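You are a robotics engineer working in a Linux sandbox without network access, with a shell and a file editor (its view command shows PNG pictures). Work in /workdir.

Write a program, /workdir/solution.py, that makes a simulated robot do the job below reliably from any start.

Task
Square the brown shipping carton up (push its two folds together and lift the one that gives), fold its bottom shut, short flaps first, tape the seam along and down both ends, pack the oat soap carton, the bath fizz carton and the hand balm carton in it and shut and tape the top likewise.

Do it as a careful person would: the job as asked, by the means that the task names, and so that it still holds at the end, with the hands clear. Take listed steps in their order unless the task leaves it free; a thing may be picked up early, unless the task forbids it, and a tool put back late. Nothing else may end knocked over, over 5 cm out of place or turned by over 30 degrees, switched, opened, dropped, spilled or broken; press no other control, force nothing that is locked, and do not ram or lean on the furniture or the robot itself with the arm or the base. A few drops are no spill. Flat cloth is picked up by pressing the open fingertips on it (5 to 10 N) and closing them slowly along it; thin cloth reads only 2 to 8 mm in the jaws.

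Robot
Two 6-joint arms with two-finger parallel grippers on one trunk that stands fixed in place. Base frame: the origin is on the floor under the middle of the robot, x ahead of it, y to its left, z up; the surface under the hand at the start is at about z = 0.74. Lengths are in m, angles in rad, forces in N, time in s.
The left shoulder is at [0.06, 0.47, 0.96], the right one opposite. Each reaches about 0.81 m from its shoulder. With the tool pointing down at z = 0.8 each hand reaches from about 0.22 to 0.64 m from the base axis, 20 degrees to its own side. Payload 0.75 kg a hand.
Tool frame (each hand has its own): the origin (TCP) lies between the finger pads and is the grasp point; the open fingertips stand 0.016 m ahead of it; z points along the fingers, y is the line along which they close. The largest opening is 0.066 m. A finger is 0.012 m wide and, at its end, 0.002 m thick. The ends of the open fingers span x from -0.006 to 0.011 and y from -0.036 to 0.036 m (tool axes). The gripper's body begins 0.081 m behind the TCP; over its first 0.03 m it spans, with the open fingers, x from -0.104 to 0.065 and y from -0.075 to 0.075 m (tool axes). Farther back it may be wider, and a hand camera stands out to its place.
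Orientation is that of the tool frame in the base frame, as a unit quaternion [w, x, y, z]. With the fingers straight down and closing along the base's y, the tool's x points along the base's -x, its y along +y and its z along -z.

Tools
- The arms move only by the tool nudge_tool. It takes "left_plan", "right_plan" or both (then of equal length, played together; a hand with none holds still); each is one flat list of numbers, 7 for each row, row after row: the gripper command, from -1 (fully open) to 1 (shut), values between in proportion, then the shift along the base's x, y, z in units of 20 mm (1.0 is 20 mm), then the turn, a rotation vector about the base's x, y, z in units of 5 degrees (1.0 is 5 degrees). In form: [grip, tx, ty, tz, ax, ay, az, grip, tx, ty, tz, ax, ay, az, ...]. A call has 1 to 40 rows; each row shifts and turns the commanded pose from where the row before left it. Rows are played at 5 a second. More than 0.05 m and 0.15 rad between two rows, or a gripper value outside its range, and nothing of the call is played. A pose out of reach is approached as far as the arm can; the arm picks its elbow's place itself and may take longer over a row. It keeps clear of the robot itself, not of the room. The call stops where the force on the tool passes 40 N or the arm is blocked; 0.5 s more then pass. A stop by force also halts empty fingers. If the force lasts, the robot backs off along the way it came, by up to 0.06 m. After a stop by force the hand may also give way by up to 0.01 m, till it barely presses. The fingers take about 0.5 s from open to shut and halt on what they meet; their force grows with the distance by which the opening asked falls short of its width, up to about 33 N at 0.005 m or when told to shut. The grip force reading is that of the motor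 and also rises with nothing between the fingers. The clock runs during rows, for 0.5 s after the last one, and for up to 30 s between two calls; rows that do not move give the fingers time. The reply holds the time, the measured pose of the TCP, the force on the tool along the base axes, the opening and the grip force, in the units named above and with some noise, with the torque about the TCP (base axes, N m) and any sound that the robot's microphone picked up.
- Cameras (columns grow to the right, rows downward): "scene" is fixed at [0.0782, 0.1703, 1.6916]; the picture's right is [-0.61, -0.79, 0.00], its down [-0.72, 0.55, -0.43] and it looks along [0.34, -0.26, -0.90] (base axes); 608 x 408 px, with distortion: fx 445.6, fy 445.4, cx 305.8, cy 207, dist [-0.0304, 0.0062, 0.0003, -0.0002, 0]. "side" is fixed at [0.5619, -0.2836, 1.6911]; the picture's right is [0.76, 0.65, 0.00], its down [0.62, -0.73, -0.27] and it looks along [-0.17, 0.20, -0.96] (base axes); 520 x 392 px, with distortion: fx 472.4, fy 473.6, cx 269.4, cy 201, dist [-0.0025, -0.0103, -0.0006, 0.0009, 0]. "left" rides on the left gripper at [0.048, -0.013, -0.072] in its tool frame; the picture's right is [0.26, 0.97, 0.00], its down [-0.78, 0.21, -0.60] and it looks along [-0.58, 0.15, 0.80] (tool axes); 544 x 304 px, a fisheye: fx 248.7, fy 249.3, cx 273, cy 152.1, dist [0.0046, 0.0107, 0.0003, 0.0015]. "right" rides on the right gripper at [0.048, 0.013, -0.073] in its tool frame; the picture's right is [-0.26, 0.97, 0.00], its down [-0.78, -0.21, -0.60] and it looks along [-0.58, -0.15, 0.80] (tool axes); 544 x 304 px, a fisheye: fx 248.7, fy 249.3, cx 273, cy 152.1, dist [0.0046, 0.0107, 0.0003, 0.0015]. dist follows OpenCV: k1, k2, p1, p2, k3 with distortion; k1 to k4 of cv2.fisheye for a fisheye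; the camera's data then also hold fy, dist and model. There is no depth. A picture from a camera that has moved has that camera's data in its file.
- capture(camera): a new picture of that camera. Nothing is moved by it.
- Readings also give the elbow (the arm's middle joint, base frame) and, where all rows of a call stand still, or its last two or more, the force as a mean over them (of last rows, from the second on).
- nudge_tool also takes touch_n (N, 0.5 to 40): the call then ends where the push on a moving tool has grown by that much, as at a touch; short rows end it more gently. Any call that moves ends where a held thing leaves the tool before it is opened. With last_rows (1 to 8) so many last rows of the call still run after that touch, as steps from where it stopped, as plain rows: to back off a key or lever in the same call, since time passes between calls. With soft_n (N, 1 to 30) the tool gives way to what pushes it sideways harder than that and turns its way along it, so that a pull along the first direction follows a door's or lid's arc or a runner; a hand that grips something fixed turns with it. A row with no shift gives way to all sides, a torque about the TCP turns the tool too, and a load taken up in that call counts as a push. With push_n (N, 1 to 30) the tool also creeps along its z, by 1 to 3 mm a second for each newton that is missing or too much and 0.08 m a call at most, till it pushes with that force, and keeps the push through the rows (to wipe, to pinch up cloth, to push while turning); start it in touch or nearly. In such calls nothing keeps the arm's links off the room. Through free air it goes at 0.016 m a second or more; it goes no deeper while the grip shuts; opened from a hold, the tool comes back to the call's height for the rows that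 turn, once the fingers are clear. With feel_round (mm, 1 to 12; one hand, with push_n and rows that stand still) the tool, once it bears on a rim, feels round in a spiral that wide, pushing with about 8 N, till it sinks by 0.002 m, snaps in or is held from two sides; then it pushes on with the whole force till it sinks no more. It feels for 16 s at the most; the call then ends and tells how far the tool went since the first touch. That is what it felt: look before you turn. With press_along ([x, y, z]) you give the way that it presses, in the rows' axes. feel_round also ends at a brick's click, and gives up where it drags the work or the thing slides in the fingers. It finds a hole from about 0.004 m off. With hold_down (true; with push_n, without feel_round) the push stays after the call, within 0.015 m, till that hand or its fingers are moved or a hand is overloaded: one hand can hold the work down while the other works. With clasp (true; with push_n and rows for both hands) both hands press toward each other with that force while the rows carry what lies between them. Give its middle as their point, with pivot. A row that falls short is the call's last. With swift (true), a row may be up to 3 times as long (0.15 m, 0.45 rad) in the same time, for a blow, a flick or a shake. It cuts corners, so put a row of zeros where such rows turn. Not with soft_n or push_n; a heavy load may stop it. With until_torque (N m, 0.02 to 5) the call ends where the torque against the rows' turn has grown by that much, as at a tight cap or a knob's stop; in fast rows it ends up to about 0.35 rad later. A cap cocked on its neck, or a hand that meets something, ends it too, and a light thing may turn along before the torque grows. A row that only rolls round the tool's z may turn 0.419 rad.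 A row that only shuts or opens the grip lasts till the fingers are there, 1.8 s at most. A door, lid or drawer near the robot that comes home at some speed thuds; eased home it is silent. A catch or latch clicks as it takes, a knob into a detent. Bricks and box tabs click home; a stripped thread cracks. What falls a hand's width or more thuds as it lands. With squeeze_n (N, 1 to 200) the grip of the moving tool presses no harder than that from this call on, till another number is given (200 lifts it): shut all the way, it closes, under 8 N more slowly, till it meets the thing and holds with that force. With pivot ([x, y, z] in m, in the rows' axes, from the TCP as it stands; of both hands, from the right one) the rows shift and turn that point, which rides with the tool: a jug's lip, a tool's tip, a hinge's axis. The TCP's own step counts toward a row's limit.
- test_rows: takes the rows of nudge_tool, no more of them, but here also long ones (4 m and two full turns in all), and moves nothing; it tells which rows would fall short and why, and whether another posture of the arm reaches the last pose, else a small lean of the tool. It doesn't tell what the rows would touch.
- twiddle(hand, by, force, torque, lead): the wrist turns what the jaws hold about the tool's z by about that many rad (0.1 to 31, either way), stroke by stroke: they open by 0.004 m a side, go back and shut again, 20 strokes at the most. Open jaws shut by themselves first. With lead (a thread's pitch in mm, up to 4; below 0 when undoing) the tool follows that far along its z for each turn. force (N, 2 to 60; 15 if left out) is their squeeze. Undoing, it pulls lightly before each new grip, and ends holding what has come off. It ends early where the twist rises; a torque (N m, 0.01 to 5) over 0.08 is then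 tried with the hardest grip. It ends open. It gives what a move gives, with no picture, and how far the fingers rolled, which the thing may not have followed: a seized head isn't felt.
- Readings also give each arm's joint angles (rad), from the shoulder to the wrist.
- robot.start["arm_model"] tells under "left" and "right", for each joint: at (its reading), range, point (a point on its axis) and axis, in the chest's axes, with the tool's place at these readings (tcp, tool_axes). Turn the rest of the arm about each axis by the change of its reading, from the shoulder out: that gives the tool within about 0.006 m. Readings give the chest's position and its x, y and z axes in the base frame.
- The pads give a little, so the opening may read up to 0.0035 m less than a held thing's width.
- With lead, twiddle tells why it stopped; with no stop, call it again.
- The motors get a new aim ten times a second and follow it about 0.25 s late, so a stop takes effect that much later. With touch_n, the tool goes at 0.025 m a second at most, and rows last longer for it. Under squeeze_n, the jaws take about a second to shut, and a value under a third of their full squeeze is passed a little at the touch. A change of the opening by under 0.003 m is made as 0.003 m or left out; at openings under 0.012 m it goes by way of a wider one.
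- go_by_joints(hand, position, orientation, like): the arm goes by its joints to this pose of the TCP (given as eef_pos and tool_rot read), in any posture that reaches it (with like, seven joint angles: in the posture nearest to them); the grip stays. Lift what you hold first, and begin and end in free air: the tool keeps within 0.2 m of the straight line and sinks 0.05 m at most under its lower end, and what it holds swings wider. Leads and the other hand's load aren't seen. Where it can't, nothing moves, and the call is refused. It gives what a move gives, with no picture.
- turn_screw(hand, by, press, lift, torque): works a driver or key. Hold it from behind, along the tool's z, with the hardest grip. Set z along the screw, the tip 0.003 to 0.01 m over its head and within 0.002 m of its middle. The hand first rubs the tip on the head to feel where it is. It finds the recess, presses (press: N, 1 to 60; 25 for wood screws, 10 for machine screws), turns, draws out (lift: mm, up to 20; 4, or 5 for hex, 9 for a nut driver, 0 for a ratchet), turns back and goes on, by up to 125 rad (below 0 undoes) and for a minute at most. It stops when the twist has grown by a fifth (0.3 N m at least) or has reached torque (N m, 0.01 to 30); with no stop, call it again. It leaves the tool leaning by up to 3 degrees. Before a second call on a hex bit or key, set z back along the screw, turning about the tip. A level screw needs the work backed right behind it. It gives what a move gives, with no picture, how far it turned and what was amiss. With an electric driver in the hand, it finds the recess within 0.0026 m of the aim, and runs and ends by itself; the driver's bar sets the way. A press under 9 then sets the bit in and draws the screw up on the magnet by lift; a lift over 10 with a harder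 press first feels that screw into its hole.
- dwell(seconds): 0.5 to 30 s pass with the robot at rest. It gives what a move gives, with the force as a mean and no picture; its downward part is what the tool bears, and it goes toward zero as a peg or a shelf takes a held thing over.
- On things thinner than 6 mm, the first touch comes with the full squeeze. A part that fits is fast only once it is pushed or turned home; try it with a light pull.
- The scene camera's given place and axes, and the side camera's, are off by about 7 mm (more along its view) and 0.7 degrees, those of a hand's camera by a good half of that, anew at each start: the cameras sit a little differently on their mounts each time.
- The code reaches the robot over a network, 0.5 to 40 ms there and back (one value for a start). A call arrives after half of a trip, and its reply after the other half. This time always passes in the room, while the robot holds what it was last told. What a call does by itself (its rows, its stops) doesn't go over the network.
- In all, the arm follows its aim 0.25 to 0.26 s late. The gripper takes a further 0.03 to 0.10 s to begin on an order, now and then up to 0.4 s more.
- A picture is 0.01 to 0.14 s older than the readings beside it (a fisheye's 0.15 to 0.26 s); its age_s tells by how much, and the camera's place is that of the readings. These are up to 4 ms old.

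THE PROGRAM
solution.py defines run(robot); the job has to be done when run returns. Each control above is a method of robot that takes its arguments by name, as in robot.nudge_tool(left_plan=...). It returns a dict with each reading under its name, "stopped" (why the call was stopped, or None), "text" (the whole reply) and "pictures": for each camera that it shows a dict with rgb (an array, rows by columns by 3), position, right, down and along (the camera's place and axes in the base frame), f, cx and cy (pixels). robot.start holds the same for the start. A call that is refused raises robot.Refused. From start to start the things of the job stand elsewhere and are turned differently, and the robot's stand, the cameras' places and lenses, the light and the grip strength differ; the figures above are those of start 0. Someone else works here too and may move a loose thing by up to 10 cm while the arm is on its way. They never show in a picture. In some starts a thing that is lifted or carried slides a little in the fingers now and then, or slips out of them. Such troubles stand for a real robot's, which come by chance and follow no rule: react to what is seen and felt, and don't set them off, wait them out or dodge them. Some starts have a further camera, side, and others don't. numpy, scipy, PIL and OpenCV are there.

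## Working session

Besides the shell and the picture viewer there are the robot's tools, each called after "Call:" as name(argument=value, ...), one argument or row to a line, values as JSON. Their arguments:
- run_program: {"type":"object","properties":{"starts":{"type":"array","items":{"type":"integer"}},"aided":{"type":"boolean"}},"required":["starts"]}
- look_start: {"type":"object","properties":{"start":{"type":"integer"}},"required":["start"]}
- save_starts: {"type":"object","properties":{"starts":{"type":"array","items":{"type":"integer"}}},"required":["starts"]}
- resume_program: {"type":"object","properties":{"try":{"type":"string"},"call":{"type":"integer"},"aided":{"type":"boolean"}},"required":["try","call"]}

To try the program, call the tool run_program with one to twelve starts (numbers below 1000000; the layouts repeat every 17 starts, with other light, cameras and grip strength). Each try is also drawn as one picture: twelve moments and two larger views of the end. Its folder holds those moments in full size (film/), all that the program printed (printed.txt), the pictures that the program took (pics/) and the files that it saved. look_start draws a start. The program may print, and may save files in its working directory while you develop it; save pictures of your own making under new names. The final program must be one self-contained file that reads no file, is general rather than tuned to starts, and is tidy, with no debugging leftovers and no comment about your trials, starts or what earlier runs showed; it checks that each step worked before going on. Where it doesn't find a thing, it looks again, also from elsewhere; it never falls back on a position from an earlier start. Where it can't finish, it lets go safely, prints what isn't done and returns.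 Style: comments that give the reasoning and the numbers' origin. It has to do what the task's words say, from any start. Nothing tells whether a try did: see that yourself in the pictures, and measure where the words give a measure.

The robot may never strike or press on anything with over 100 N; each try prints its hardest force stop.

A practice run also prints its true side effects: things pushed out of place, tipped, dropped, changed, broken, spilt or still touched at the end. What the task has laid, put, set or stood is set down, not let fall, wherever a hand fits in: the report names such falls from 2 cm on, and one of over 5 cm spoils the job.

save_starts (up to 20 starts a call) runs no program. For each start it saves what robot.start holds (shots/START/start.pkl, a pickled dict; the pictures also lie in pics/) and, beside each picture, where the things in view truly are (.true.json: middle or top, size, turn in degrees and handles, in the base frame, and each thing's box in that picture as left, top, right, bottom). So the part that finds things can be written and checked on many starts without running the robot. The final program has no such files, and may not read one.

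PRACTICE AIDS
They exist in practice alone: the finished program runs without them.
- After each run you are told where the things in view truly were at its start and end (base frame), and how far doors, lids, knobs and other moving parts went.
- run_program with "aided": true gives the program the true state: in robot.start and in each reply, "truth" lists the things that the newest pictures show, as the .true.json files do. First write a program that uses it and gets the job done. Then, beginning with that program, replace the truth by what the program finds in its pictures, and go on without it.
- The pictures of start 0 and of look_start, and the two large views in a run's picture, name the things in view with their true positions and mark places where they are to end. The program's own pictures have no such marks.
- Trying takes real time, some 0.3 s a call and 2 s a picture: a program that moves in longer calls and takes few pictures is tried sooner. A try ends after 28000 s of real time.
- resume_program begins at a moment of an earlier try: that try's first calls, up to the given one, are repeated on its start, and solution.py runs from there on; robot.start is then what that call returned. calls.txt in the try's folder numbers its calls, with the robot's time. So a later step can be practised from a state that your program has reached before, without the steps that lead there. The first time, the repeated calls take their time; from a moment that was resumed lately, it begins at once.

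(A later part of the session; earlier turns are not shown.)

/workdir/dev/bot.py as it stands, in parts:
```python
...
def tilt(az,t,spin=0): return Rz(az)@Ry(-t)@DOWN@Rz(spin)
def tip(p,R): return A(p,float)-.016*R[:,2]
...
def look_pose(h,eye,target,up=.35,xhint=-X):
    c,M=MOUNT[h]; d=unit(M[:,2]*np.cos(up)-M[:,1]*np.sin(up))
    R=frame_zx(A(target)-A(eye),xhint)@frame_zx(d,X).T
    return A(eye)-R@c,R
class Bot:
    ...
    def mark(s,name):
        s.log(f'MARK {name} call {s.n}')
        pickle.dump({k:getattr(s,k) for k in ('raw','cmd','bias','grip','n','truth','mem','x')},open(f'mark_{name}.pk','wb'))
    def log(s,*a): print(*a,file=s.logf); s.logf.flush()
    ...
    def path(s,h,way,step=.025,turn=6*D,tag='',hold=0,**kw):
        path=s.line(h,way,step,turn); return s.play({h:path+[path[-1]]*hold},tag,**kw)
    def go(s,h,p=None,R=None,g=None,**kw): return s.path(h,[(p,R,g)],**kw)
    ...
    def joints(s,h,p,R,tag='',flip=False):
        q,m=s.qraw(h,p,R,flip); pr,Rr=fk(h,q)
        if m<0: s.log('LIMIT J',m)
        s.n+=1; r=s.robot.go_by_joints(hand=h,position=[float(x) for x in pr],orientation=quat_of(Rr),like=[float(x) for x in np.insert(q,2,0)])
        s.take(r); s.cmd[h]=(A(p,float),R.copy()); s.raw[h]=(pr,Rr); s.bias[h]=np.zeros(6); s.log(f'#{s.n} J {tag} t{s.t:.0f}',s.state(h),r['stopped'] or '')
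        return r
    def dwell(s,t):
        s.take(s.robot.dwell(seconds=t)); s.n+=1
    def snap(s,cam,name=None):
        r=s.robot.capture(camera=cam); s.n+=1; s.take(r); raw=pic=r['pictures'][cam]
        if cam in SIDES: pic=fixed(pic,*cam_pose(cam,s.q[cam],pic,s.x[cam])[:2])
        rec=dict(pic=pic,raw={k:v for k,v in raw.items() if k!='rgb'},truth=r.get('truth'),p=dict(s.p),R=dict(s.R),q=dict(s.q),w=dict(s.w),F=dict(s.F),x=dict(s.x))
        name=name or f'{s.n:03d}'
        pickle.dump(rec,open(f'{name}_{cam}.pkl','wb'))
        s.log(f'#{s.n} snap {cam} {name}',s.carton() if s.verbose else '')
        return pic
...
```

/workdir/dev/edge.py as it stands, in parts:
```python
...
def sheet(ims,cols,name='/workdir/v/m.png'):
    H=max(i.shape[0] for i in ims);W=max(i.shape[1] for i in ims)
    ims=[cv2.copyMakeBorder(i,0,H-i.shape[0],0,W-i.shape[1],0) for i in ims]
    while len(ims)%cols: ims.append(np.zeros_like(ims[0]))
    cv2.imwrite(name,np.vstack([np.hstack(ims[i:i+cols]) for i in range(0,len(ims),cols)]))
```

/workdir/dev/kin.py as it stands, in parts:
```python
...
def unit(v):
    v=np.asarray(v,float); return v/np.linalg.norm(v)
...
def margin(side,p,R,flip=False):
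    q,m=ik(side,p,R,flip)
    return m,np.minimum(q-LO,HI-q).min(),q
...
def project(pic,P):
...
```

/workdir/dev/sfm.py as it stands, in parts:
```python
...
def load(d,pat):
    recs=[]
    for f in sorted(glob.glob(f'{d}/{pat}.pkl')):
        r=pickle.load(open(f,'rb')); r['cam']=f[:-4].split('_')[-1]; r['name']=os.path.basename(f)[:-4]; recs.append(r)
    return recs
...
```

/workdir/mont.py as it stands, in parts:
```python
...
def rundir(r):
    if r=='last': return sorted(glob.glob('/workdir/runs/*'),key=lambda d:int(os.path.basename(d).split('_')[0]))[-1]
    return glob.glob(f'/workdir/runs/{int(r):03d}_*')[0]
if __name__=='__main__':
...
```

View /workdir/v/m.png

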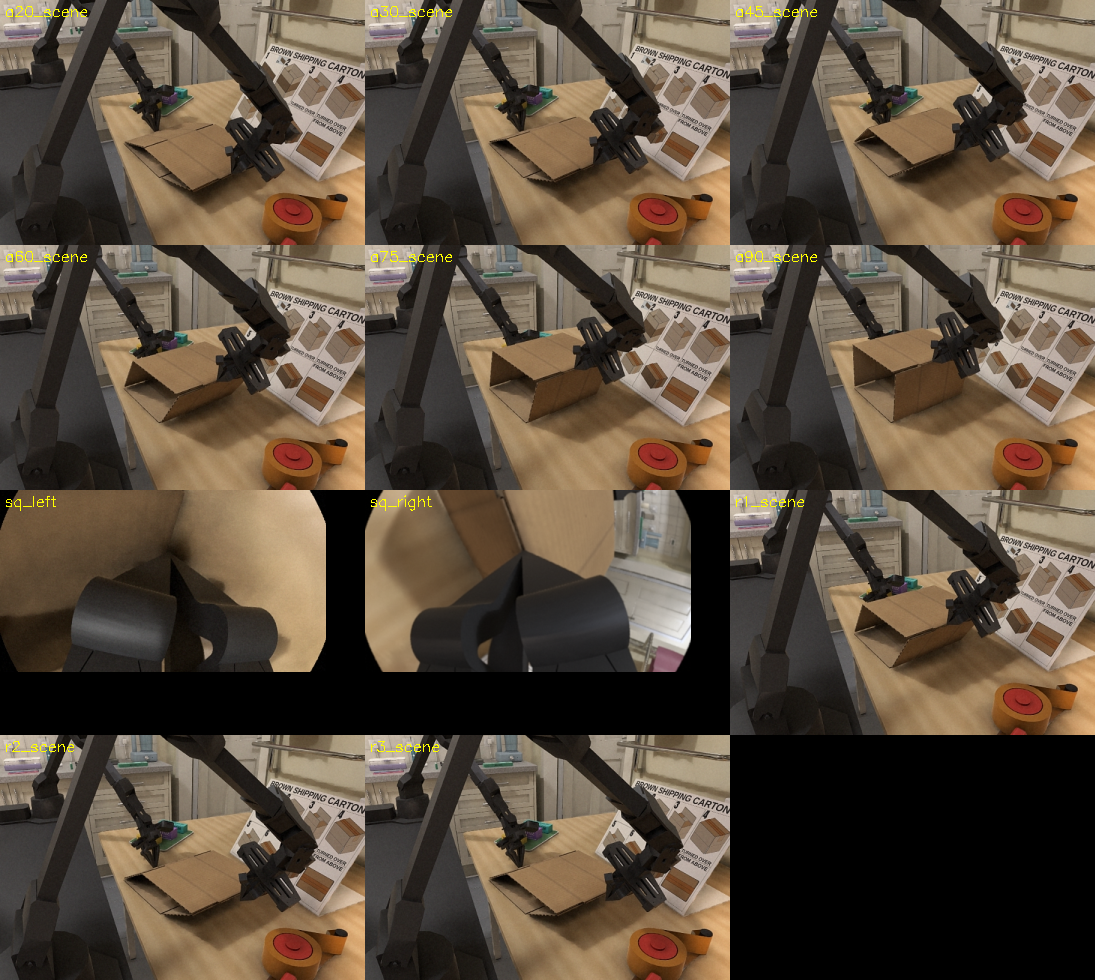

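```bash
cd /workdir; cat > solution.py <<'E'
import sys; sys.path.insert(0,'/workdir/dev')
from bot import *
def run(robot):
    b=Bot(robot,None,'/workdir/runs/011_start8/mark_sq.pk')
    o,yaw=b.mem['o'],b.mem['yaw']; eu=Rz(yaw)@X; ev=Rz(yaw)@Y
    P=lambda u,v,z:o+u*eu+v*ev+z*Z
    U=lambda h:(Rz(-yaw)@(b.p[h]+.016*b.R[h][:,2]-o)*1e3).round(1)
    RL=tilt(yaw,35*D,-90*D); RR=tilt(yaw+np.pi,45*D,90*D)
    L=lambda u,z:(tip(P(u,0,z),RL),RL,1); Rr=lambda u,z,R=RR:(tip(P(u,0,z),R),R,1)
    def arc(th,pre=0,r=.15):
        t=th*D
        return Rr(.10+r*np.cos(t)+.003-pre,.0035+r*np.sin(t)-.003)
    b.go('right',*arc(84,.003),step=.004,hold=1)
    b.path('left',[L(-.14,.03),L(-.25,.25)]); b.snap('scene','a')
    def sweep(a,c):
        b.path('right',[arc(t) for t in np.linspace(a,c,int(abs(c-a)/3)+1)[1:]],hold=1); b.log(U('right')); b.snap('scene',f'a{c}')
    sweep(84,105); sweep(105,125)
    b.mark('o125')
    sweep(125,145); sweep(145,160)
    b.mark('o160')
    sweep(160,125)
    b.path('right',[arc(t,-.01,.16) for t in np.linspace(125,50,26)[1:]],hold=1); b.snap('scene','r'); b.dwell(10); b.snap('scene','r2')
E
```

```text
(no output)
```

Call:
resume_program(
  try="011_start8",
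  call=33,
  aided=true,
)

```text
start 8: the program ran to its end; ended at 72 s after 17 calls; force stops 1, the hardest at 41 N; side effects: none; picture: runs/012_start8/film.png
truly, at the start (base frame, m): brown shipping carton middle [0.401, -0.083, 0.742], turned -76.0 degrees; oat soap carton middle [0.41, 0.243, 0.764], turned -52.0 degrees; brown shipping carton inside top [0.358, -0.094, 0.818], turned -76.0 degrees; bath fizz carton middle [0.484, 0.281, 0.768], turned -52.0 degrees; hand balm carton middle [0.545, 0.334, 0.765], turned -52.0 degrees; green work board middle [0.48, 0.284, 0.744], turned -52.0 degrees; brown shipping carton left bottom flap middle [0.31, -0.069, 0.748], turned to 0.0 degrees (shut 90.0, open 0.0); brown shipping carton front bottom flap middle [0.315, -0.104, 0.742], turned to 0.0 degrees (shut 90.0, open 0.0); brown shipping carton left wall middle [0.392, -0.049, 0.748], turned to 2.0 degrees (shut 90.0, open 0.0); brown shipping carton left top flap middle [0.475, -0.028, 0.748], turned to 0.0 degrees (shut 90.0, open 0.0); brown shipping carton back bottom flap middle [0.351, -0.25, 0.751], turned to 0.0 degrees (shut 90.0, open 0.0); brown shipping carton front top flap middle [0.487, -0.062, 0.742], turned to 0.0 degrees (shut 90.0, open 0.0); brown shipping carton back wall middle [0.437, -0.228, 0.751], turned to 178.0 degrees (shut 90.0, open 0.0); brown shipping carton right bottom flap middle [0.363, -0.283, 0.744], turned to -0.0 degrees (shut 90.0, open 0.0); brown shipping carton right wall middle [0.446, -0.263, 0.744], turned to 2.0 degrees (shut 90.0, open 0.0); brown shipping carton back top flap middle [0.523, -0.207, 0.751], turned to 0.0 degrees (shut 90.0, open 0.0)
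truly, at the end (base frame, m): brown shipping carton middle [0.407, -0.079, 0.742], turned -76.0 degrees; oat soap carton middle [0.41, 0.243, 0.764], turned -52.0 degrees; brown shipping carton inside top [0.364, -0.09, 0.818], turned -76.0 degrees; bath fizz carton middle [0.484, 0.281, 0.768], turned -52.0 degrees; hand balm carton middle [0.545, 0.334, 0.765], turned -52.0 degrees; brown shipping carton right wall middle [0.435, -0.189, 0.819], turned to 88.9 degrees (shut 90.0, open 0.0); brown shipping carton right bottom flap middle [0.352, -0.209, 0.818], turned to -0.0 degrees (shut 90.0, open 0.0); brown shipping carton right top flap middle [0.517, -0.168, 0.818], turned to -0.0 degrees (shut 90.0, open 0.0); red tape gun middle [0.464, -0.5, 0.769], turned 25.0 degrees; brown shipping carton back wall middle [0.408, -0.081, 0.895], turned to 91.1 degrees (shut 90.0, open 0.0); brown shipping carton left wall middle [0.38, 0.028, 0.819], turned to 88.9 degrees (shut 90.0, open 0.0); brown shipping carton back bottom flap middle [0.321, -0.103, 0.895], turned to 0.0 degrees (shut 90.0, open 0.0); brown shipping carton left bottom flap middle [0.298, 0.008, 0.819], turned to 0.0 degrees (shut 90.0, open 0.0); brown shipping carton back top flap middle [0.494, -0.06, 0.895], turned to 0.0 degrees (shut 90.0, open 0.0); brown shipping carton left top flap middle [0.462, 0.049, 0.819], turned to 0.0 degrees (shut 90.0, open 0.0); brown shipping carton front bottom flap middle [0.321, -0.101, 0.742], turned to 0.8 degrees (shut 90.0, open 0.0)
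truly, parts that move: brown shipping carton left bottom flap turns from 90 (shut) to 0 (open) degrees: 0 at the start, 0 to 0 on the way, 0 at the end; brown shipping carton front bottom flap turns from 90 (shut) to 0 (open) degrees: 0 at the start, 0 to 0.8 on the way, 0.8 at the end; brown shipping carton left wall turns from 90 (shut) to 0 (open) degrees: 2 at the start, 2 to 135 on the way, 88.9 at the end; brown shipping carton left top flap turns from 90 (shut) to 0 (open) degrees: 0 at the start, 0 to 0 on the way, 0 at the end; brown shipping carton back bottom flap turns from 90 (shut) to 0 (open) degrees: 0 at the start, 0 to 0 on the way, 0 at the end; brown shipping carton front top flap turns from 90 (shut) to 0 (open) degrees: 0 at the start, 0 to 0.3 on the way, 0.3 at the end; brown shipping carton back wall turns from 90 (shut) to 0 (open) degrees: 178 at the start, 45 to 178 on the way, 91.1 at the end; brown shipping carton right bottom flap turns from 90 (shut) to 0 (open) degrees: -0 at the start, -0 to -0 on the way, -0 at the end
```

```bash
cd /workdir; W=130 ./lg; python mont.py last '*' 3 .5
```

```text
#34  t42 r[0.439 -0.211 0.903] e[7 -5 2][1 1 -2] F[1 -2 8] w0 
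#35  t45 l[0.340 0.164 0.998] e[2 -4 -5][1 1 -0] F[0 -0 -2] w0 
#36 snap scene a C[0.405, -0.074, 0.742] y-76 t0 bB0 bT0 bW97 fB0 fT0 lB0 lT0 lW83 rB-0 rT-0 rW83
#37  t47 r[0.419 -0.156 0.899] e[0 0 3][0 0 -0] F[-2 -3 5] w0 
[ 64.1   0.2 148.1]
#38 snap scene a105 C[0.405, -0.074, 0.742] y-76 t0 bB0 bT0 bW75 fB0 fT0 lB0 lT0 lW105 rB-0 rT-0 rW105
#39  t49 r[0.405 -0.109 0.877] e[-3 1 2][-0 0 0] F[-2 -0 4] w0 
[ 15.2  -2.2 125.2]
#40 snap scene a125 C[0.405, -0.074, 0.742] y-76 t0 bB0 bT0 bW54 fB0 fT0 lB0 lT0 lW126 rB-0 rT-0 rW126
MARK o125 call 40
#41  t51 r[0.409 -0.076 0.862] e[10 -1 24][2 -0 -2] F[-6 -10 24] w0 
[-16.5  10.3 110.5]
#42 snap scene a145 C[0.414, -0.057, 0.742] y-78 t0 bB0 bT0 bW45 fB0 fT0 lB0 lT0 lW135 rB-0 rT-0 rW135
#43  t53 r[0.418 -0.056 0.861] e[0 0 0][0 0 0] F[2 2 3] w0 row 6 (right hand): F passed its limit at 41 N (t
[-34.2  24.  111. ]
#44 snap scene a160 C[0.423, -0.037, 0.742] y-78 t0 bB0 bT0 bW45 fB0 fT0 lB0 lT0 lW135 rB-0 rT-0 rW135
MARK o160 call 44
#45  t56 r[0.406 -0.108 0.872] e[-2 2 -3][-0 -0 0] F[2 2 1] w0 
[ 14.5  -1.4 120.7]
#46 snap scene a125 C[0.407, -0.079, 0.742] y-76 t0 bB0 bT0 bW51 fB1 fT0 lB0 lT0 lW129 rB-0 rT-0 rW129
#47  t62 r[0.456 -0.303 0.882] e[1 0 8][0 -0 0] F[-1 0 0] w0 
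#48 snap scene r C[0.407, -0.079, 0.742] y-76 t0 bB0 bT0 bW91 fB1 lB0 lT0 lW89 rB-0 rT-0 rW89 gun[0.464, -0.5, 0.769] y25 t0
#50 snap scene r2 C[0.407, -0.079, 0.742] y-76 t0 bB0 bT0 bW91 fB1 lB0 lT0 lW89 rB-0 rT-0 rW89 gun[0.464, -0.5, 0.769] y25 t0
```

View /workdir/v/m.png

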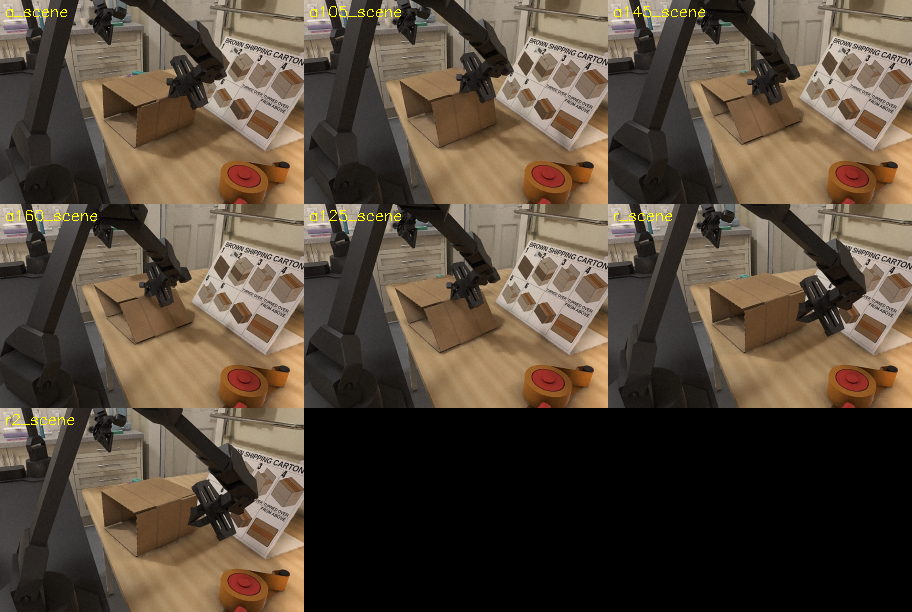

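```bash
cd /workdir
cat > solution.py <<'E'
import sys; sys.path.insert(0,'/workdir/dev')
from bot import *
def run(robot):
    b=Bot(robot,np.load('/workdir/dev/calT8.npy')); b.verbose=False
    b.go('left',[.3,.35,1.05],DOWN,-1)
    b.go('right',[.3,-.45,1.05],DOWN,-1); b.snap('side','a')
    g=b.truth['red tape gun']; b.log(g)
    yaw=g['yaw']*D; o=A(g['centre']); Gp=lambda x,y,z:o+Rz(yaw)@A([x,y,z])
    views=[((-.07,0,.17),(-.07,0,0)),((.09,0,.17),(.09,0,0)),((.0,-.13,.13),(.07,0,0)),((-.1,-.13,.12),(-.07,0,0)),((.08,.16,.12),(.11,0,0)),((-.1,.15,.13),(-.07,0,0)),((.13,-.10,.10),(.13,0,0))]
    for i,(e,t) in enumerate(views):
        best=None
        for xh in (Z,-Z,X,-X,Y,-Y):
            d=Gp(*t)-Gp(*e)
            if abs(unit(d)@xh)>.9: continue
            p,R=look_pose('right',Gp(*e),Gp(*t),xhint=xh); m,j,q=margin('right',p,R)
            low=min((p+R@A(c))[2] for c in ([0,.036,.016],[0,-.036,.016],[-.104,.075,-.1],[-.104,-.075,-.1],[.065,0,-.08],[0,0,-.2]))
            sc=min(low-.82,.03)+min(m,.01)*10+min(j,.1)-.003*np.abs(q-b.q['right']).max()
            if best is None or sc>best[0]: best=(sc,p,R,low,m,j)
        b.log(best[3:])
        if best[3]<.805 or best[4]<0 or best[5]<0: continue
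        b.go('right',b.p['right']+.07*Z); b.joints('right',best[1]+.07*Z,best[2]); b.go('right',best[1],hold=3); b.snap('right',f'g{i}')
    b.go('right',b.p['right']+.1*Z)
    # the right gripper seen by the left camera
    c=A([.36,-.05,1.0])
    b.joints('right',c,DOWN)
    p,R=look_pose('left',c+A([0,.36,.14]),c+A([0,0,.14]),xhint=Z); b.joints('left',p,R); b.dwell(1)
    for k,a in enumerate((0,-45,-90,45,90)):
        b.go('right',c,Rz(a*D)@DOWN,turn=8*D,hold=3); b.snap('left',f'h{k}')
    b.go('right',[.3,-.4,1.1],DOWN)
    p,R=look_pose('left',A([.4,.15,1.0]),A([.15,0,.82]),xhint=Z); b.joints('left',p+.05*Z,R); b.dwell(1); b.snap('left','p0')
    p,R=look_pose('left',A([.15,.2,1.15]),A([.15,0,.82]),xhint=Z); b.joints('left',p,R); b.dwell(1); b.snap('left','p1')
E
```

```text
(no output)
```

Call:
run_program(
  starts=[8],
  aided=true,
)

```text
start 8: the program crashed; ended at 39 s after 30 calls; force stops 0; side effects: none; picture: runs/013_start8/film.png
truly, at the start (base frame, m): brown shipping carton middle [0.401, -0.083, 0.742], turned -76.0 degrees; oat soap carton middle [0.41, 0.243, 0.764], turned -52.0 degrees; brown shipping carton inside top [0.358, -0.094, 0.818], turned -76.0 degrees; bath fizz carton middle [0.484, 0.281, 0.768], turned -52.0 degrees; hand balm carton middle [0.545, 0.334, 0.765], turned -52.0 degrees; green work board middle [0.48, 0.284, 0.744], turned -52.0 degrees; brown shipping carton left bottom flap middle [0.31, -0.069, 0.748], turned to 0.0 degrees (shut 90.0, open 0.0); brown shipping carton front bottom flap middle [0.315, -0.104, 0.742], turned to 0.0 degrees (shut 90.0, open 0.0); brown shipping carton left wall middle [0.392, -0.049, 0.748], turned to 2.0 degrees (shut 90.0, open 0.0); brown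 shipping carton left top flap middle [0.475, -0.028, 0.748], turned to 0.0 degrees (shut 90.0, open 0.0); brown shipping carton back bottom flap middle [0.351, -0.25, 0.751], turned to 0.0 degrees (shut 90.0, open 0.0); brown shipping carton front top flap middle [0.487, -0.062, 0.742], turned to 0.0 degrees (shut 90.0, open 0.0); brown shipping carton back wall middle [0.437, -0.228, 0.751], turned to 178.0 degrees (shut 90.0, open 0.0); brown shipping carton right bottom flap middle [0.363, -0.283, 0.744], turned to -0.0 degrees (shut 90.0, open 0.0); brown shipping carton right wall middle [0.446, -0.263, 0.744], turned to 2.0 degrees (shut 90.0, open 0.0); brown shipping carton back top flap middle [0.523, -0.207, 0.751], turned to 0.0 degrees (shut 90.0, open 0.0)
truly, at the end (base frame, m): brown shipping carton middle [0.401, -0.083, 0.742], turned -76.0 degrees; oat soap carton middle [0.41, 0.243, 0.764], turned -52.0 degrees; brown shipping carton inside top [0.358, -0.094, 0.818], turned -76.0 degrees; bath fizz carton middle [0.484, 0.281, 0.768], turned -52.0 degrees; hand balm carton middle [0.545, 0.334, 0.765], turned -52.0 degrees; brown shipping carton left wall middle [0.392, -0.049, 0.748], turned to 2.0 degrees (shut 90.0, open 0.0); brown shipping carton left bottom flap middle [0.31, -0.069, 0.748], turned to 0.0 degrees (shut 90.0, open 0.0); brown shipping carton front bottom flap middle [0.315, -0.104, 0.742], turned to 0.0 degrees (shut 90.0, open 0.0); brown shipping carton left top flap middle [0.475, -0.028, 0.748], turned to 0.0 degrees (shut 90.0, open 0.0); brown shipping carton front top flap middle [0.487, -0.062, 0.742], turned to 0.0 degrees (shut 90.0, open 0.0); brown shipping carton back wall middle [0.437, -0.228, 0.751],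 turned to 178.0 degrees (shut 90.0, open 0.0); brown shipping carton back bottom flap middle [0.351, -0.25, 0.751], turned to 0.0 degrees (shut 90.0, open 0.0); brown shipping carton back top flap middle [0.523, -0.207, 0.751], turned to 0.0 degrees (shut 90.0, open 0.0); brown shipping carton right wall middle [0.446, -0.263, 0.744], turned to 2.0 degrees (shut 90.0, open 0.0); brown shipping carton right bottom flap middle [0.363, -0.283, 0.744], turned to -0.0 degrees (shut 90.0, open 0.0); brown shipping carton right top flap middle [0.528, -0.242, 0.744], turned to -0.0 degrees (shut 90.0, open 0.0)
truly, parts that move: brown shipping carton left bottom flap turns from 90 (shut) to 0 (open) degrees: 0 at the start, 0 to 0 on the way, 0 at the end; brown shipping carton front bottom flap turns from 90 (shut) to 0 (open) degrees: 0 at the start, 0 to 0 on the way, 0 at the end; brown shipping carton left wall turns from 90 (shut) to 0 (open) degrees: 2 at the start, 2 to 2 on the way, 2 at the end; brown shipping carton left top flap turns from 90 (shut) to 0 (open) degrees: 0 at the start, 0 to 0 on the way, 0 at the end; brown shipping carton back bottom flap turns from 90 (shut) to 0 (open) degrees: 0 at the start, 0 to 0 on the way, 0 at the end; brown shipping carton front top flap turns from 90 (shut) to 0 (open) degrees: 0 at the start, 0 to 0 on the way, 0 at the end; brown shipping carton back wall turns from 90 (shut) to 0 (open) degrees: 178 at the start, 178 to 178 on the way, 178 at the end; brown shipping carton right bottom flap turns from 90 (shut) to 0 (open) degrees: -0 at the start, -0 to -0 on the way, -0 at the end
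Traceback (most recent call last):
  File "solution.py", line 26, in run
    p,R=look_pose('left',c+A([0,.36,.14]),c+A([0,0,.14]),xhint=Z); b.joints('left',p,R); b.dwell(1)
                                                                   ~~~~~~~~^^^^^^^^^^^^
  File "/workdir/dev/bot.py", line 87, in joints
    s.n+=1; r=s.robot.go_by_joints(hand=h,position=[float(x) for x in pr],orientation=quat_of(Rr),like=[float(x) for x in np.insert(q,2,0)])
              ~~~~~~~~~~~~~~~~~~~~^^^^^^^^^^^^^^^^^^^^^^^^^^^^^^^^^^^^^^^^^^^^^^^^^^^^^^^^^^^^^^^^^^^^^^^^^^^^^^^^^^^^^^^^^^^^^^^^^^^^^^^^^^
Refused: it found no way there; nothing moved
```

```bash
cd /workdir; W=330 ./lg | grep -v '^#.*  t'; python mont.py last 'g*' 2 1
```

```text
#3 snap side a 
{'name': 'red tape gun', 'centre': [0.464, -0.5, 0.769], 'size': [0.307, 0.125, 0.058], 'yaw': 25.0, 'tilt': 0, 'foot_top_z': [0.74, 0.798], 'handles': [[0.386, -0.555, 0.769]]}
(np.float64(0.8372191713162135), np.float64(0.16736800400305923), np.float64(0.7986892587953575))
#7 snap right g0 
(np.float64(0.8372191713162135), np.float64(0.03221202805453194), np.float64(0.3231090981561754))
#11 snap right g1 
(np.float64(0.8503172793568038), np.float64(0.09631948079932373), np.float64(0.5550407995530428))
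#15 snap right g2 
(np.float64(0.8366988168401099), np.float64(0.15309182102457491), np.float64(0.6236522103636295))
#19 snap right g3 
(np.float64(0.8456727180608417), np.float64(0.1976676864958707), np.float64(0.811376362806178))
#23 snap right g4 
(np.float64(0.84924446604069), np.float64(0.3685132426158124), np.float64(0.5741299751343378))
#27 snap right g5 
(np.float64(0.7858551738932588), np.float64(0.06962757967331368), np.float64(0.3604965612489902))
```

View /workdir/v/m.png

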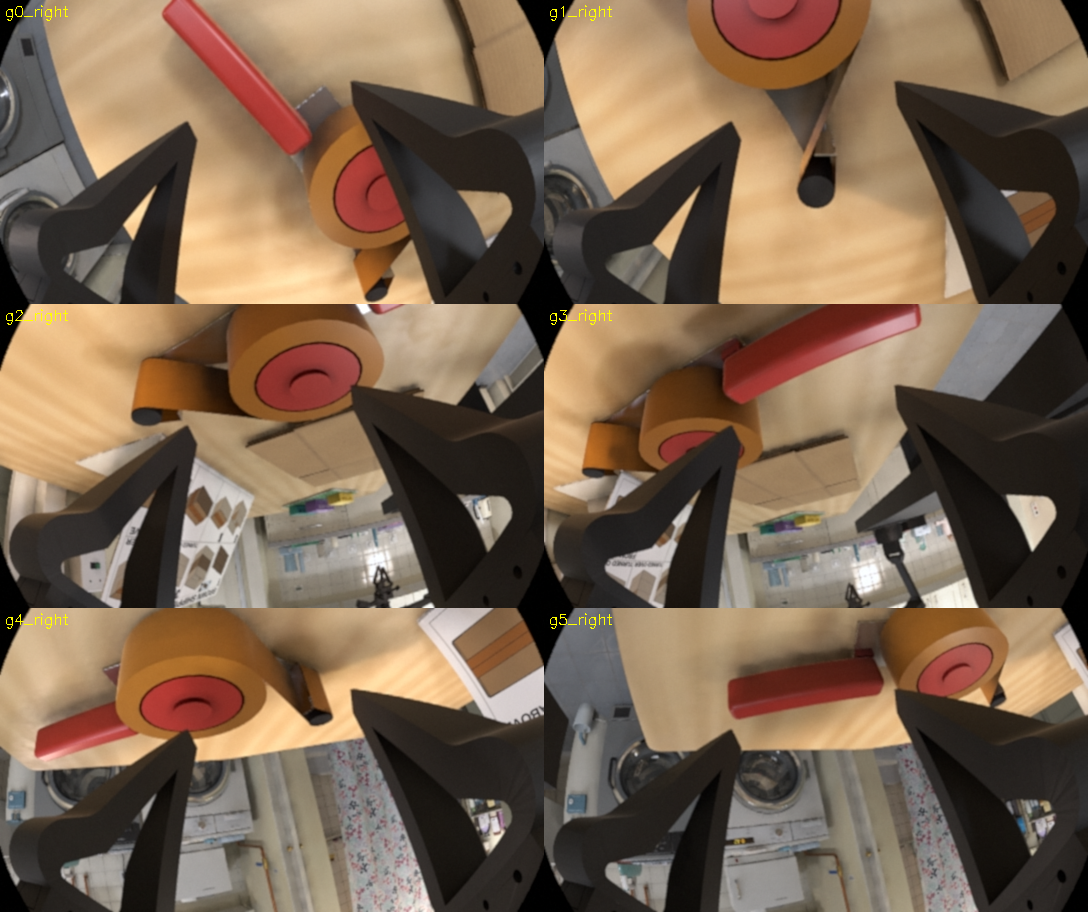

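```bash
cd /workdir; cat dev/edge.py; cat dev/cal.py
```

```text
from kin import *
import cv2
from scipy.ndimage import map_coordinates
def prep(pic):
    """log colours, lightly smoothed; a mask of what is neither finger nor the lens's black rim"""
    if 'lab' in pic: return pic
    rgb=pic['rgb'].astype(np.float32); g=np.log(cv2.GaussianBlur(rgb,(0,0),.8)+12)
    pic['lab']=np.dstack([g.mean(2),2.5*(g[...,0]-g[...,2]),3*(g[...,0]+g[...,2]-2*g[...,1])/2]).astype(np.float32)
    if 'free' not in pic: pic['free']=np.ones(rgb.shape[:2],np.uint8)
    return pic
def hidden(eye,P,quads,eps=.003):
    """quads: (n,3,3) corner, side, side"""
    if len(quads)==0: return np.zeros(len(P),bool)
    Q=A(quads); o,a,b=Q[:,0],Q[:,1],Q[:,2]; n=np.cross(a,b); d=P-eye; L=np.linalg.norm(d,axis=1)
    den=d@n.T; t=((o-eye)*n).sum(1)/np.where(np.abs(den)<1e-12,1e-12,den)
    H=eye+t[...,None]*d[:,None]-o; nn=(n*n).sum(1)
    s=(H*np.cross(b,n)).sum(2)/nn; r=(H*np.cross(n,a)).sum(2)/nn
    la,lb=np.linalg.norm(a,axis=1),np.linalg.norm(b,axis=1); m=.0008
    return ((t>0)&((1-t)*L[:,None]>eps)&(s*la>m)&((1-s)*la>m)&(r*lb>m)&((1-r)*lb>m)).any(1)
def box_model(c,R,size):
    h=A(size)/2; V=lambda *s:c+R@(h*s); E=[];Q=[]
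    for a in (-1,1):
        for b in (-1,1): E+=[(V(-1,a,b),V(1,a,b)),(V(a,-1,b),V(a,1,b)),(V(a,b,-1),V(a,b,1))]
        Q+=[(V(a,-1,-1),R[:,1]*size[1],R[:,2]*size[2]),(V(-1,a,-1),R[:,0]*size[0],R[:,2]*size[2]),(V(-1,-1,a),R[:,0]*size[0],R[:,1]*size[1])]
    return A(E),Q
def samples(E,counts):
    k=np.repeat(np.arange(len(E)),counts); f=np.concatenate([.06+.88*(np.arange(n)+.5)/n for n in counts])[:,None]
    d=E[k,1]-E[k,0]; return E[k,0]+d*f,d/np.linalg.norm(d,axis=1,keepdims=True),k
def profile(pic,P,T,reach):
    uv=project(pic,P); t=project(pic,P+T*1e-3)-uv; L=np.linalg.norm(t,axis=1); t/=L[:,None]+1e-9; n=t[:,::-1]*[1,-1]
    s=np.arange(-reach-1,reach+1.01,.5); acc=0; ok=1
    for a in (-2.,0,2.):
        m=(uv[:,None]+n[:,None]*s[None,:,None]+a*t[:,None]).astype(np.float32)
        acc=acc+cv2.remap(pic['lab'],m[...,0],m[...,1],cv2.INTER_LINEAR)/3
        ok=ok*cv2.remap(pic['free'],m[...,0],m[...,1],cv2.INTER_NEAREST)
    g=np.linalg.norm(acc[:,4:]-acc[:,:-4],axis=2)*(ok[:,4:]*ok[:,:-4])
    return uv,n,s[2:-2],g,ok[:,len(s)//2]>0,L
def fit(model,x0,sd,pics,reaches=(12,8,5,3,2.5),gap=.008,floor=.04):
    x=A(x0,float); sd=A(sd,float); free=np.flatnonzero(sd>0)
    for reach in reaches:
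        E,Q=model(x); counts=np.maximum(2,(np.linalg.norm(E[:,1]-E[:,0],axis=1)/gap).astype(int))
        P,T,k=samples(E,counts); dP=[]
        for i in free:
            y=x.copy(); y[i]+=sd[i]*.01; dP.append((samples(model(y)[0],counts)[0]-P)/.01)
        Js=[];Gs=[];Ks=[]
        for pic in pics:
            prep(pic); vis=~hidden(pic['position'],P,Q)&((P-pic['position'])@pic['along']>.02)
            if vis.sum()<3: continue
            uv,n,s,g,ok,L=profile(pic,P[vis],T[vis],reach); ok&=L>.15
            J=np.stack([((project(pic,P[vis]+d[vis]*.01)-uv)*n).sum(1)/.01 for d in dP],1)
            Js.append(J[ok]);Gs.append(g[ok]);Ks.append(k[vis][ok])
        if not Js: return x,0,0,None
        J,G,K=np.vstack(Js),np.vstack(Gs),np.concatenate(Ks)
        peak=np.zeros_like(G); peak[:,1:-1]=(G[:,1:-1]>=G[:,:-2])&(G[:,1:-1]>G[:,2:])&(G[:,:-2]>0)&(G[:,2:]>0)
        W=peak*np.clip((G-floor)/(G+.1),0,1); sub=np.zeros_like(G)
        sub[:,1:-1]=.25*(G[:,:-2]-G[:,2:])/np.minimum(G[:,:-2]-2*G[:,1:-1]+G[:,2:],-1e-6); S=s+np.clip(sub,-.25,.25)
        dx=np.zeros(len(free)); z=(x-A(x0))[free]/sd[free]
        for sg in np.geomspace(reach*.6,max(.8,reach*.2),6):
            w=W*np.exp(-.5*((S-(J@dx)[:,None])/sg)**2); tot=w.sum(1); tgt=(w*S).sum(1)/(tot+1e-9); w=tot/(tot+.15)/(sg*sg*4)
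            H=J.T@(J*w[:,None])+np.eye(len(free)); dx=np.linalg.solve(H,J.T@(w*tgt)-z)
        x[free]+=dx*sd[free]
    hit=(W*np.exp(-.5*((S-(J@dx)[:,None])/1.2)**2)).max(1)
    out=np.zeros(len(x)); out[free]=np.sqrt(np.diag(np.linalg.inv(H)))*sd[free]
    return x,float((hit>.15).mean()) if len(hit) else 0.,len(hit),out
def draw(pic,EQ,scale=1.7,im=None,col=(0,0,255)):
    if im is None: im=cv2.resize(pic['rgb'][...,::-1],None,fx=scale,fy=scale,interpolation=cv2.INTER_CUBIC)
    E,Q=EQ; P,T,k=samples(E,np.maximum(2,(np.linalg.norm(E[:,1]-E[:,0],axis=1)/.005).astype(int)))
    P=P[~hidden(pic['position'],P,Q)&((P-pic['position'])@pic['along']>.02)]
    if len(P):
      for u in project(pic,P): cv2.circle(im,tuple(int(round(c*16)) for c in (u+.5)*scale-.5),12,col,-1,cv2.LINE_AA,4)
    return im
def sheet(ims,cols,name='/workdir/v/m.png'):
    H=max(i.shape[0] for i in ims);W=max(i.shape[1] for i in ims)
    ims=[cv2.copyMakeBorder(i,0,H-i.shape[0],0,W-i.shape[1],0) for i in ims]
    while len(ims)%cols: ims.append(np.zeros_like(ims[0]))
    cv2.imwrite(name,np.vstack([np.hstack(ims[i:i+cols]) for i in range(0,len(ims),cols)]))
from kin import *
import cv2, scipy.sparse as sp
SIDES=('left','right')
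MOUNT={'left':(A([.0478,-.0127,-.0732]),rv([-.543,-.418,1.264])),'right':(A([.0484,.0130,-.0725]),rv([-.447,-.583,1.760]))}
def skew(v):
    S=np.zeros(v.shape[:-1]+(3,3)); S[...,0,1]=-v[...,2];S[...,0,2]=v[...,1];S[...,1,0]=v[...,2];S[...,1,2]=-v[...,0];S[...,2,0]=-v[...,1];S[...,2,1]=v[...,0]; return S
def true_pose(h,q,p,R,off):
    p0,R0=fk(h,q); p1,R1=fk(h,q+off); return p+p1-p0,R1@R0.T@R
def cam_pose(h,q,pic,x):
    """true camera place and axes; x = 6 joint offsets, mount shift, mount turn"""
    M=np.column_stack([pic['right'],pic['down'],pic['along']]); u,_,v=np.linalg.svd(M); M=u@v
    R=M@MOUNT[h][1].T; p=pic['position']-R@MOUNT[h][0]
    p,R=true_pose(h,q,p,R,x[:6]); p=p+x[12:15]
    return p+R@(MOUNT[h][0]+x[6:9]),R@rv(x[9:12])@MOUNT[h][1],p,R
def fixed(pic,c,M):
    return dict(pic,position=c,right=M[:,0],down=M[:,1],along=M[:,2])
def features(views):
    sift=cv2.SIFT_create(contrastThreshold=.015,enable_precise_upscale=True)
    for h in SIDES:
        own=[v for v in views if v['cam']==h]
        if not own: continue
        lit=np.percentile([v['pic']['rgb'].max(-1) for v in own],80,axis=0)>95
        mask=cv2.erode(lit.astype(np.uint8),np.ones((9,9),np.uint8))
        for v in own:
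            k,d=sift.detectAndCompute(cv2.cvtColor(v['pic']['rgb'],cv2.COLOR_RGB2GRAY),mask)
            v['d']=np.sqrt(d/d.sum(1,keepdims=True))
            v['b']=rays(fixed(v['pic'],np.zeros(3),np.eye(3)),A([p.pt for p in k]))
def match(a,b,gate,ratio):
    da,db=a['b']@a['Rc'].T,b['b']@b['Rc'].T; t=unit(b['c']-a['c'])
    na=np.cross(t,da); na/=np.linalg.norm(na,axis=1,keepdims=True)
    ok=(np.abs(na@db.T)<gate)&(np.cross(na,t)@db.T>0)&((da@t)[:,None]>(db@t)[None]-gate)
    Dm=np.sqrt(np.maximum(2-2*np.where(ok,a['d']@b['d'].T,0),0))
    o=np.argpartition(Dm,1,axis=1)[:,:2]; r=np.arange(len(o)); d1,d2=Dm[r,o[:,0]],Dm[r,o[:,1]]
    g=(d1<ratio*d2)&(d1<.42)&(Dm.argmin(0)[o[:,0]]==r)
    return r[g],o[g,0]
def calibrate(views,x0=None,verbose=False):
    features(views)
    x=np.zeros(30) if x0 is None else x0.copy()
    prior=np.tile(np.r_[[1.2*D]*3,[3*D]*3,[.002,.002,.003],[.3*D]*3,[.004]*3],2)
    sl={'left':slice(0,15),'right':slice(15,30)}
    def place():
        for v in views:
            h=v['cam']; v['c'],v['Rc'],p,R=cam_pose(h,v['q'][h],v['pic'],x[sl[h]])
            J=jac(h,v['q'][h]+x[sl[h]][:6]); J[:3]+=np.cross(J[3:].T,v['c']-p).T
            G=np.zeros((6,30)); G[:,sl[h]]=np.hstack([J,np.kron(np.eye(2),R),np.eye(6,3)]); v['G']=G
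    for gate,ratio,scales in ((.2,.72,[.06,.04,.03,.02,.012,.008,.005,.004]),(.02,.75,[.008,.005,.003,.003]),(.008,.8,[.003,.002,.002,.002])):
        place(); I=[];Jx=[];Ba=[];Bb=[]
        for i,a in enumerate(views):
            for j,b in enumerate(views[:i]):
                if np.linalg.norm(a['c']-b['c'])<.03: continue
                ia,ib=match(a,b,gate,ratio)
                if len(ia)>=5: I+=[i]*len(ia); Jx+=[j]*len(ia); Ba.append(a['b'][ia]); Bb.append(b['b'][ib])
        I,Jx,Ba,Bb=A(I),A(Jx),np.vstack(Ba),np.vstack(Bb)
        for sc in scales:
            place(); C=A([v['c'] for v in views]); Rc=A([v['Rc'] for v in views]); G=A([v['G'] for v in views])
            a=np.einsum('nij,nj->ni',Rc[I],Ba); b=np.einsum('nij,nj->ni',Rc[Jx],Bb); t=C[Jx]-C[I]
            ta,tb=np.cross(t,a),np.cross(t,b); n=np.sqrt((ta**2).sum(1)+(tb**2).sum(1)); ab=np.cross(a,b)
            e=(t*ab).sum(1)/n
            dn_t=(np.cross(a,ta)+np.cross(b,tb))/n[:,None]; dn_a=np.cross(a,np.cross(ta,t))/n[:,None]; dn_b=np.cross(b,np.cross(tb,t))/n[:,None]
            de_t=(ab-e[:,None]*dn_t)/n[:,None]; de_a=(np.cross(a,-tb)-e[:,None]*dn_a)/n[:,None]; de_b=(np.cross(b,ta)-e[:,None]*dn_b)/n[:,None]
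            Jm=np.einsum('ni,nij->nj',np.hstack([-de_t,de_a]),G[I])+np.einsum('ni,nij->nj',np.hstack([de_t,de_b]),G[Jx])
            w=1/(1+(e/sc)**2)**2/(3*sc)**2
            H=Jm.T@(Jm*w[:,None])+np.diag(prior**-2)
            x-=np.linalg.solve(H,Jm.T@(w*e)+x/prior**2)
        if verbose: print(len(e),np.median(np.abs(e)),(np.abs(e)<.003).mean())
    return x,np.linalg.inv(H),(np.abs(e)<.003).sum()
def show(x):
    for y in (x[:15],x[15:]): print(' off',(y[:6]/D).round(2),'mount',(y[6:9]*1e3).round(1),(y[9:12]/D).round(2),'base',(y[12:]*1e3).round(1))
```

```bash
cd /workdir; cat > solution.py <<'E'
import sys; sys.path.insert(0,'/workdir/dev')
from bot import *
def run(robot):
    b=Bot(robot,np.load('/workdir/dev/calT8.npy')); b.verbose=False
    c=A([.40,-.12,.93])
    b.go('left',[.3,.35,1.05],DOWN,-1)
    b.go('right',c,DOWN,-1)
    p,R=look_pose('left',c+A([0,.33,.14]),c+A([0,0,.12]),xhint=Z); b.log(p,R,margin('left',p,R)); b.go('left',p,R,hold=3)
    for k,a in enumerate((0,-45,-90,45,90)):
        b.go('right',c,Rz(a*D)@DOWN,turn=8*D,hold=3); b.snap('left',f'h{k}')
    b.go('right',[.3,-.4,1.1],DOWN)
    p,R=look_pose('left',A([.4,.15,1.05]),A([.2,0,.8]),xhint=Z); b.go('left',p,R,hold=3); b.snap('left','p0')
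    p,R=look_pose('left',A([.2,.2,1.1]),A([.15,0,.82]),xhint=Z); b.go('left',p,R,hold=3); b.snap('left','p1')
E
```

```text
(no output)
```

Call:
run_program(
  starts=[8],
  aided=true,
)

```text
start 8: the program ran to its end; ended at 33 s after 18 calls; force stops 0; side effects: none; picture: runs/014_start8/film.png
truly, at the start (base frame, m): brown shipping carton middle [0.401, -0.083, 0.742], turned -76.0 degrees; oat soap carton middle [0.41, 0.243, 0.764], turned -52.0 degrees; brown shipping carton inside top [0.358, -0.094, 0.818], turned -76.0 degrees; bath fizz carton middle [0.484, 0.281, 0.768], turned -52.0 degrees; hand balm carton middle [0.545, 0.334, 0.765], turned -52.0 degrees; green work board middle [0.48, 0.284, 0.744], turned -52.0 degrees; brown shipping carton left bottom flap middle [0.31, -0.069, 0.748], turned to 0.0 degrees (shut 90.0, open 0.0); brown shipping carton front bottom flap middle [0.315, -0.104, 0.742], turned to 0.0 degrees (shut 90.0, open 0.0); brown shipping carton left wall middle [0.392, -0.049, 0.748], turned to 2.0 degrees (shut 90.0, open 0.0); brown shipping carton left top flap middle [0.475, -0.028, 0.748], turned to 0.0 degrees (shut 90.0, open 0.0); brown shipping carton back bottom flap middle [0.351, -0.25, 0.751], turned to 0.0 degrees (shut 90.0, open 0.0); brown shipping carton front top flap middle [0.487, -0.062, 0.742], turned to 0.0 degrees (shut 90.0, open 0.0); brown shipping carton back wall middle [0.437, -0.228, 0.751], turned to 178.0 degrees (shut 90.0, open 0.0); brown shipping carton right bottom flap middle [0.363, -0.283, 0.744], turned to -0.0 degrees (shut 90.0, open 0.0); brown shipping carton right wall middle [0.446, -0.263, 0.744], turned to 2.0 degrees (shut 90.0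, open 0.0); brown shipping carton back top flap middle [0.523, -0.207, 0.751], turned to 0.0 degrees (shut 90.0, open 0.0)
truly, at the end (base frame, m): oat soap carton middle [0.41, 0.243, 0.764], turned -52.0 degrees; brown shipping carton inside top [0.358, -0.094, 0.818], turned -76.0 degrees; bath fizz carton middle [0.484, 0.281, 0.768], turned -52.0 degrees; hand balm carton middle [0.545, 0.334, 0.765], turned -52.0 degrees; brown shipping carton right bottom flap middle [0.363, -0.283, 0.744], turned to -0.0 degrees (shut 90.0, open 0.0); brown shipping carton back bottom flap middle [0.351, -0.25, 0.751], turned to 0.0 degrees (shut 90.0, open 0.0); brown shipping carton left bottom flap middle [0.31, -0.069, 0.748], turned to 0.0 degrees (shut 90.0, open 0.0); red tape gun middle [0.464, -0.5, 0.769], turned 25.0 degrees; brown shipping carton left wall middle [0.392, -0.049, 0.748], turned to 2.0 degrees (shut 90.0, open 0.0); brown shipping carton right wall middle [0.446, -0.263, 0.744], turned to 2.0 degrees (shut 90.0, open 0.0); brown shipping carton back wall middle [0.437, -0.228, 0.751], turned to 178.0 degrees (shut 90.0, open 0.0); brown shipping carton front bottom flap middle [0.315, -0.104, 0.742], turned to 0.0 degrees (shut 90.0, open 0.0); green work board middle [0.48, 0.284, 0.744], turned -52.0 degrees; brown shipping carton left top flap middle [0.475, -0.028, 0.748], turned to 0.0 degrees (shut 90.0, open 0.0)
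truly, parts that move: brown shipping carton left bottom flap turns from 90 (shut) to 0 (open) degrees: 0 at the start, 0 to 0 on the way, 0 at the end; brown shipping carton front bottom flap turns from 90 (shut) to 0 (open) degrees: 0 at the start, 0 to 0 on the way, 0 at the end; brown shipping carton left wall turns from 90 (shut) to 0 (open) degrees: 2 at the start, 2 to 2 on the way, 2 at the end; brown shipping carton left top flap turns from 90 (shut) to 0 (open) degrees: 0 at the start, 0 to 0 on the way, 0 at the end; brown shipping carton back bottom flap turns from 90 (shut) to 0 (open) degrees: 0 at the start, 0 to 0 on the way, 0 at the end; brown shipping carton front top flap turns from 90 (shut) to 0 (open) degrees: 0 at the start, 0 to 0 on the way, 0 at the end; brown shipping carton back wall turns from 90 (shut) to 0 (open) degrees: 178 at the start, 178 to 178 on the way, 178 at the end; brown shipping carton right bottom flap turns from 90 (shut) to 0 (open) degrees: -0 at the start, -0 to -0 on the way, -0 at the end
```

```bash
cd /workdir; cat > dev/vis.py <<'E'
from edge import *
import pickle,glob,os
def rundir(r):
    if r=='last': return sorted(glob.glob('/workdir/runs/*'))[-1]
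    return glob.glob(f'/workdir/runs/{int(r):03d}_*')[0]
def rec(r,name): return pickle.load(open(f'{rundir(r)}/{name}.pkl','rb'))
def plane(pic,o,ea,eb,ra,rb,px=.0006,grid=.02,gain=1):
    """picture on the plane o+a*ea+b*eb; a to the right, b up"""
    a=np.arange(ra[0],ra[1],px); b=np.arange(rb[1],rb[0],-px)
    P=o+a[None,:,None]*ea+b[:,None,None]*eb; uv=project(pic,P).astype(np.float32)
    im=cv2.remap(pic['rgb'][...,::-1].copy(),uv[...,0],uv[...,1],cv2.INTER_CUBIC)
    if gain!=1: im=(255*(im/255.)**(1/gain)).astype(np.uint8)
    for g in np.arange(np.ceil(ra[0]/grid),ra[1]/grid)*grid:
        x=int(round((g-ra[0])/px)); cv2.putText(im,f'{g*1e3:.0f}',(x-10,12),0,.35,(0,255,255),1)
        for k in np.arange(np.ceil(rb[0]/grid),rb[1]/grid)*grid: cv2.drawMarker(im,(x,int(round((rb[1]-k)/px))),(0,255,0),0,4)
    for k in np.arange(np.ceil(rb[0]/grid),rb[1]/grid)*grid: cv2.putText(im,f'{k*1e3:.0f}',(0,int((rb[1]-k)/px)+4),0,.35,(0,255,255),1)
    return im
E
cat > /tmp/a.py <<'E'
import sys; sys.path.insert(0,'/workdir/dev')
from vis import *
ims=[]
for k,ax in ((0,0),(2,1),(4,1)):
    r=rec(14,f'h{k}_left'); p,R=r['p']['right'],r['R']['right']
    ims.append(plane(r['pic'],p,R[:,ax],-R[:,2],(-.125,.125),(-.03,.28),px=.0006,gain=1.8))
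sheet(ims,3)
E
python /tmp/a.py
```

```text
(no output)
```

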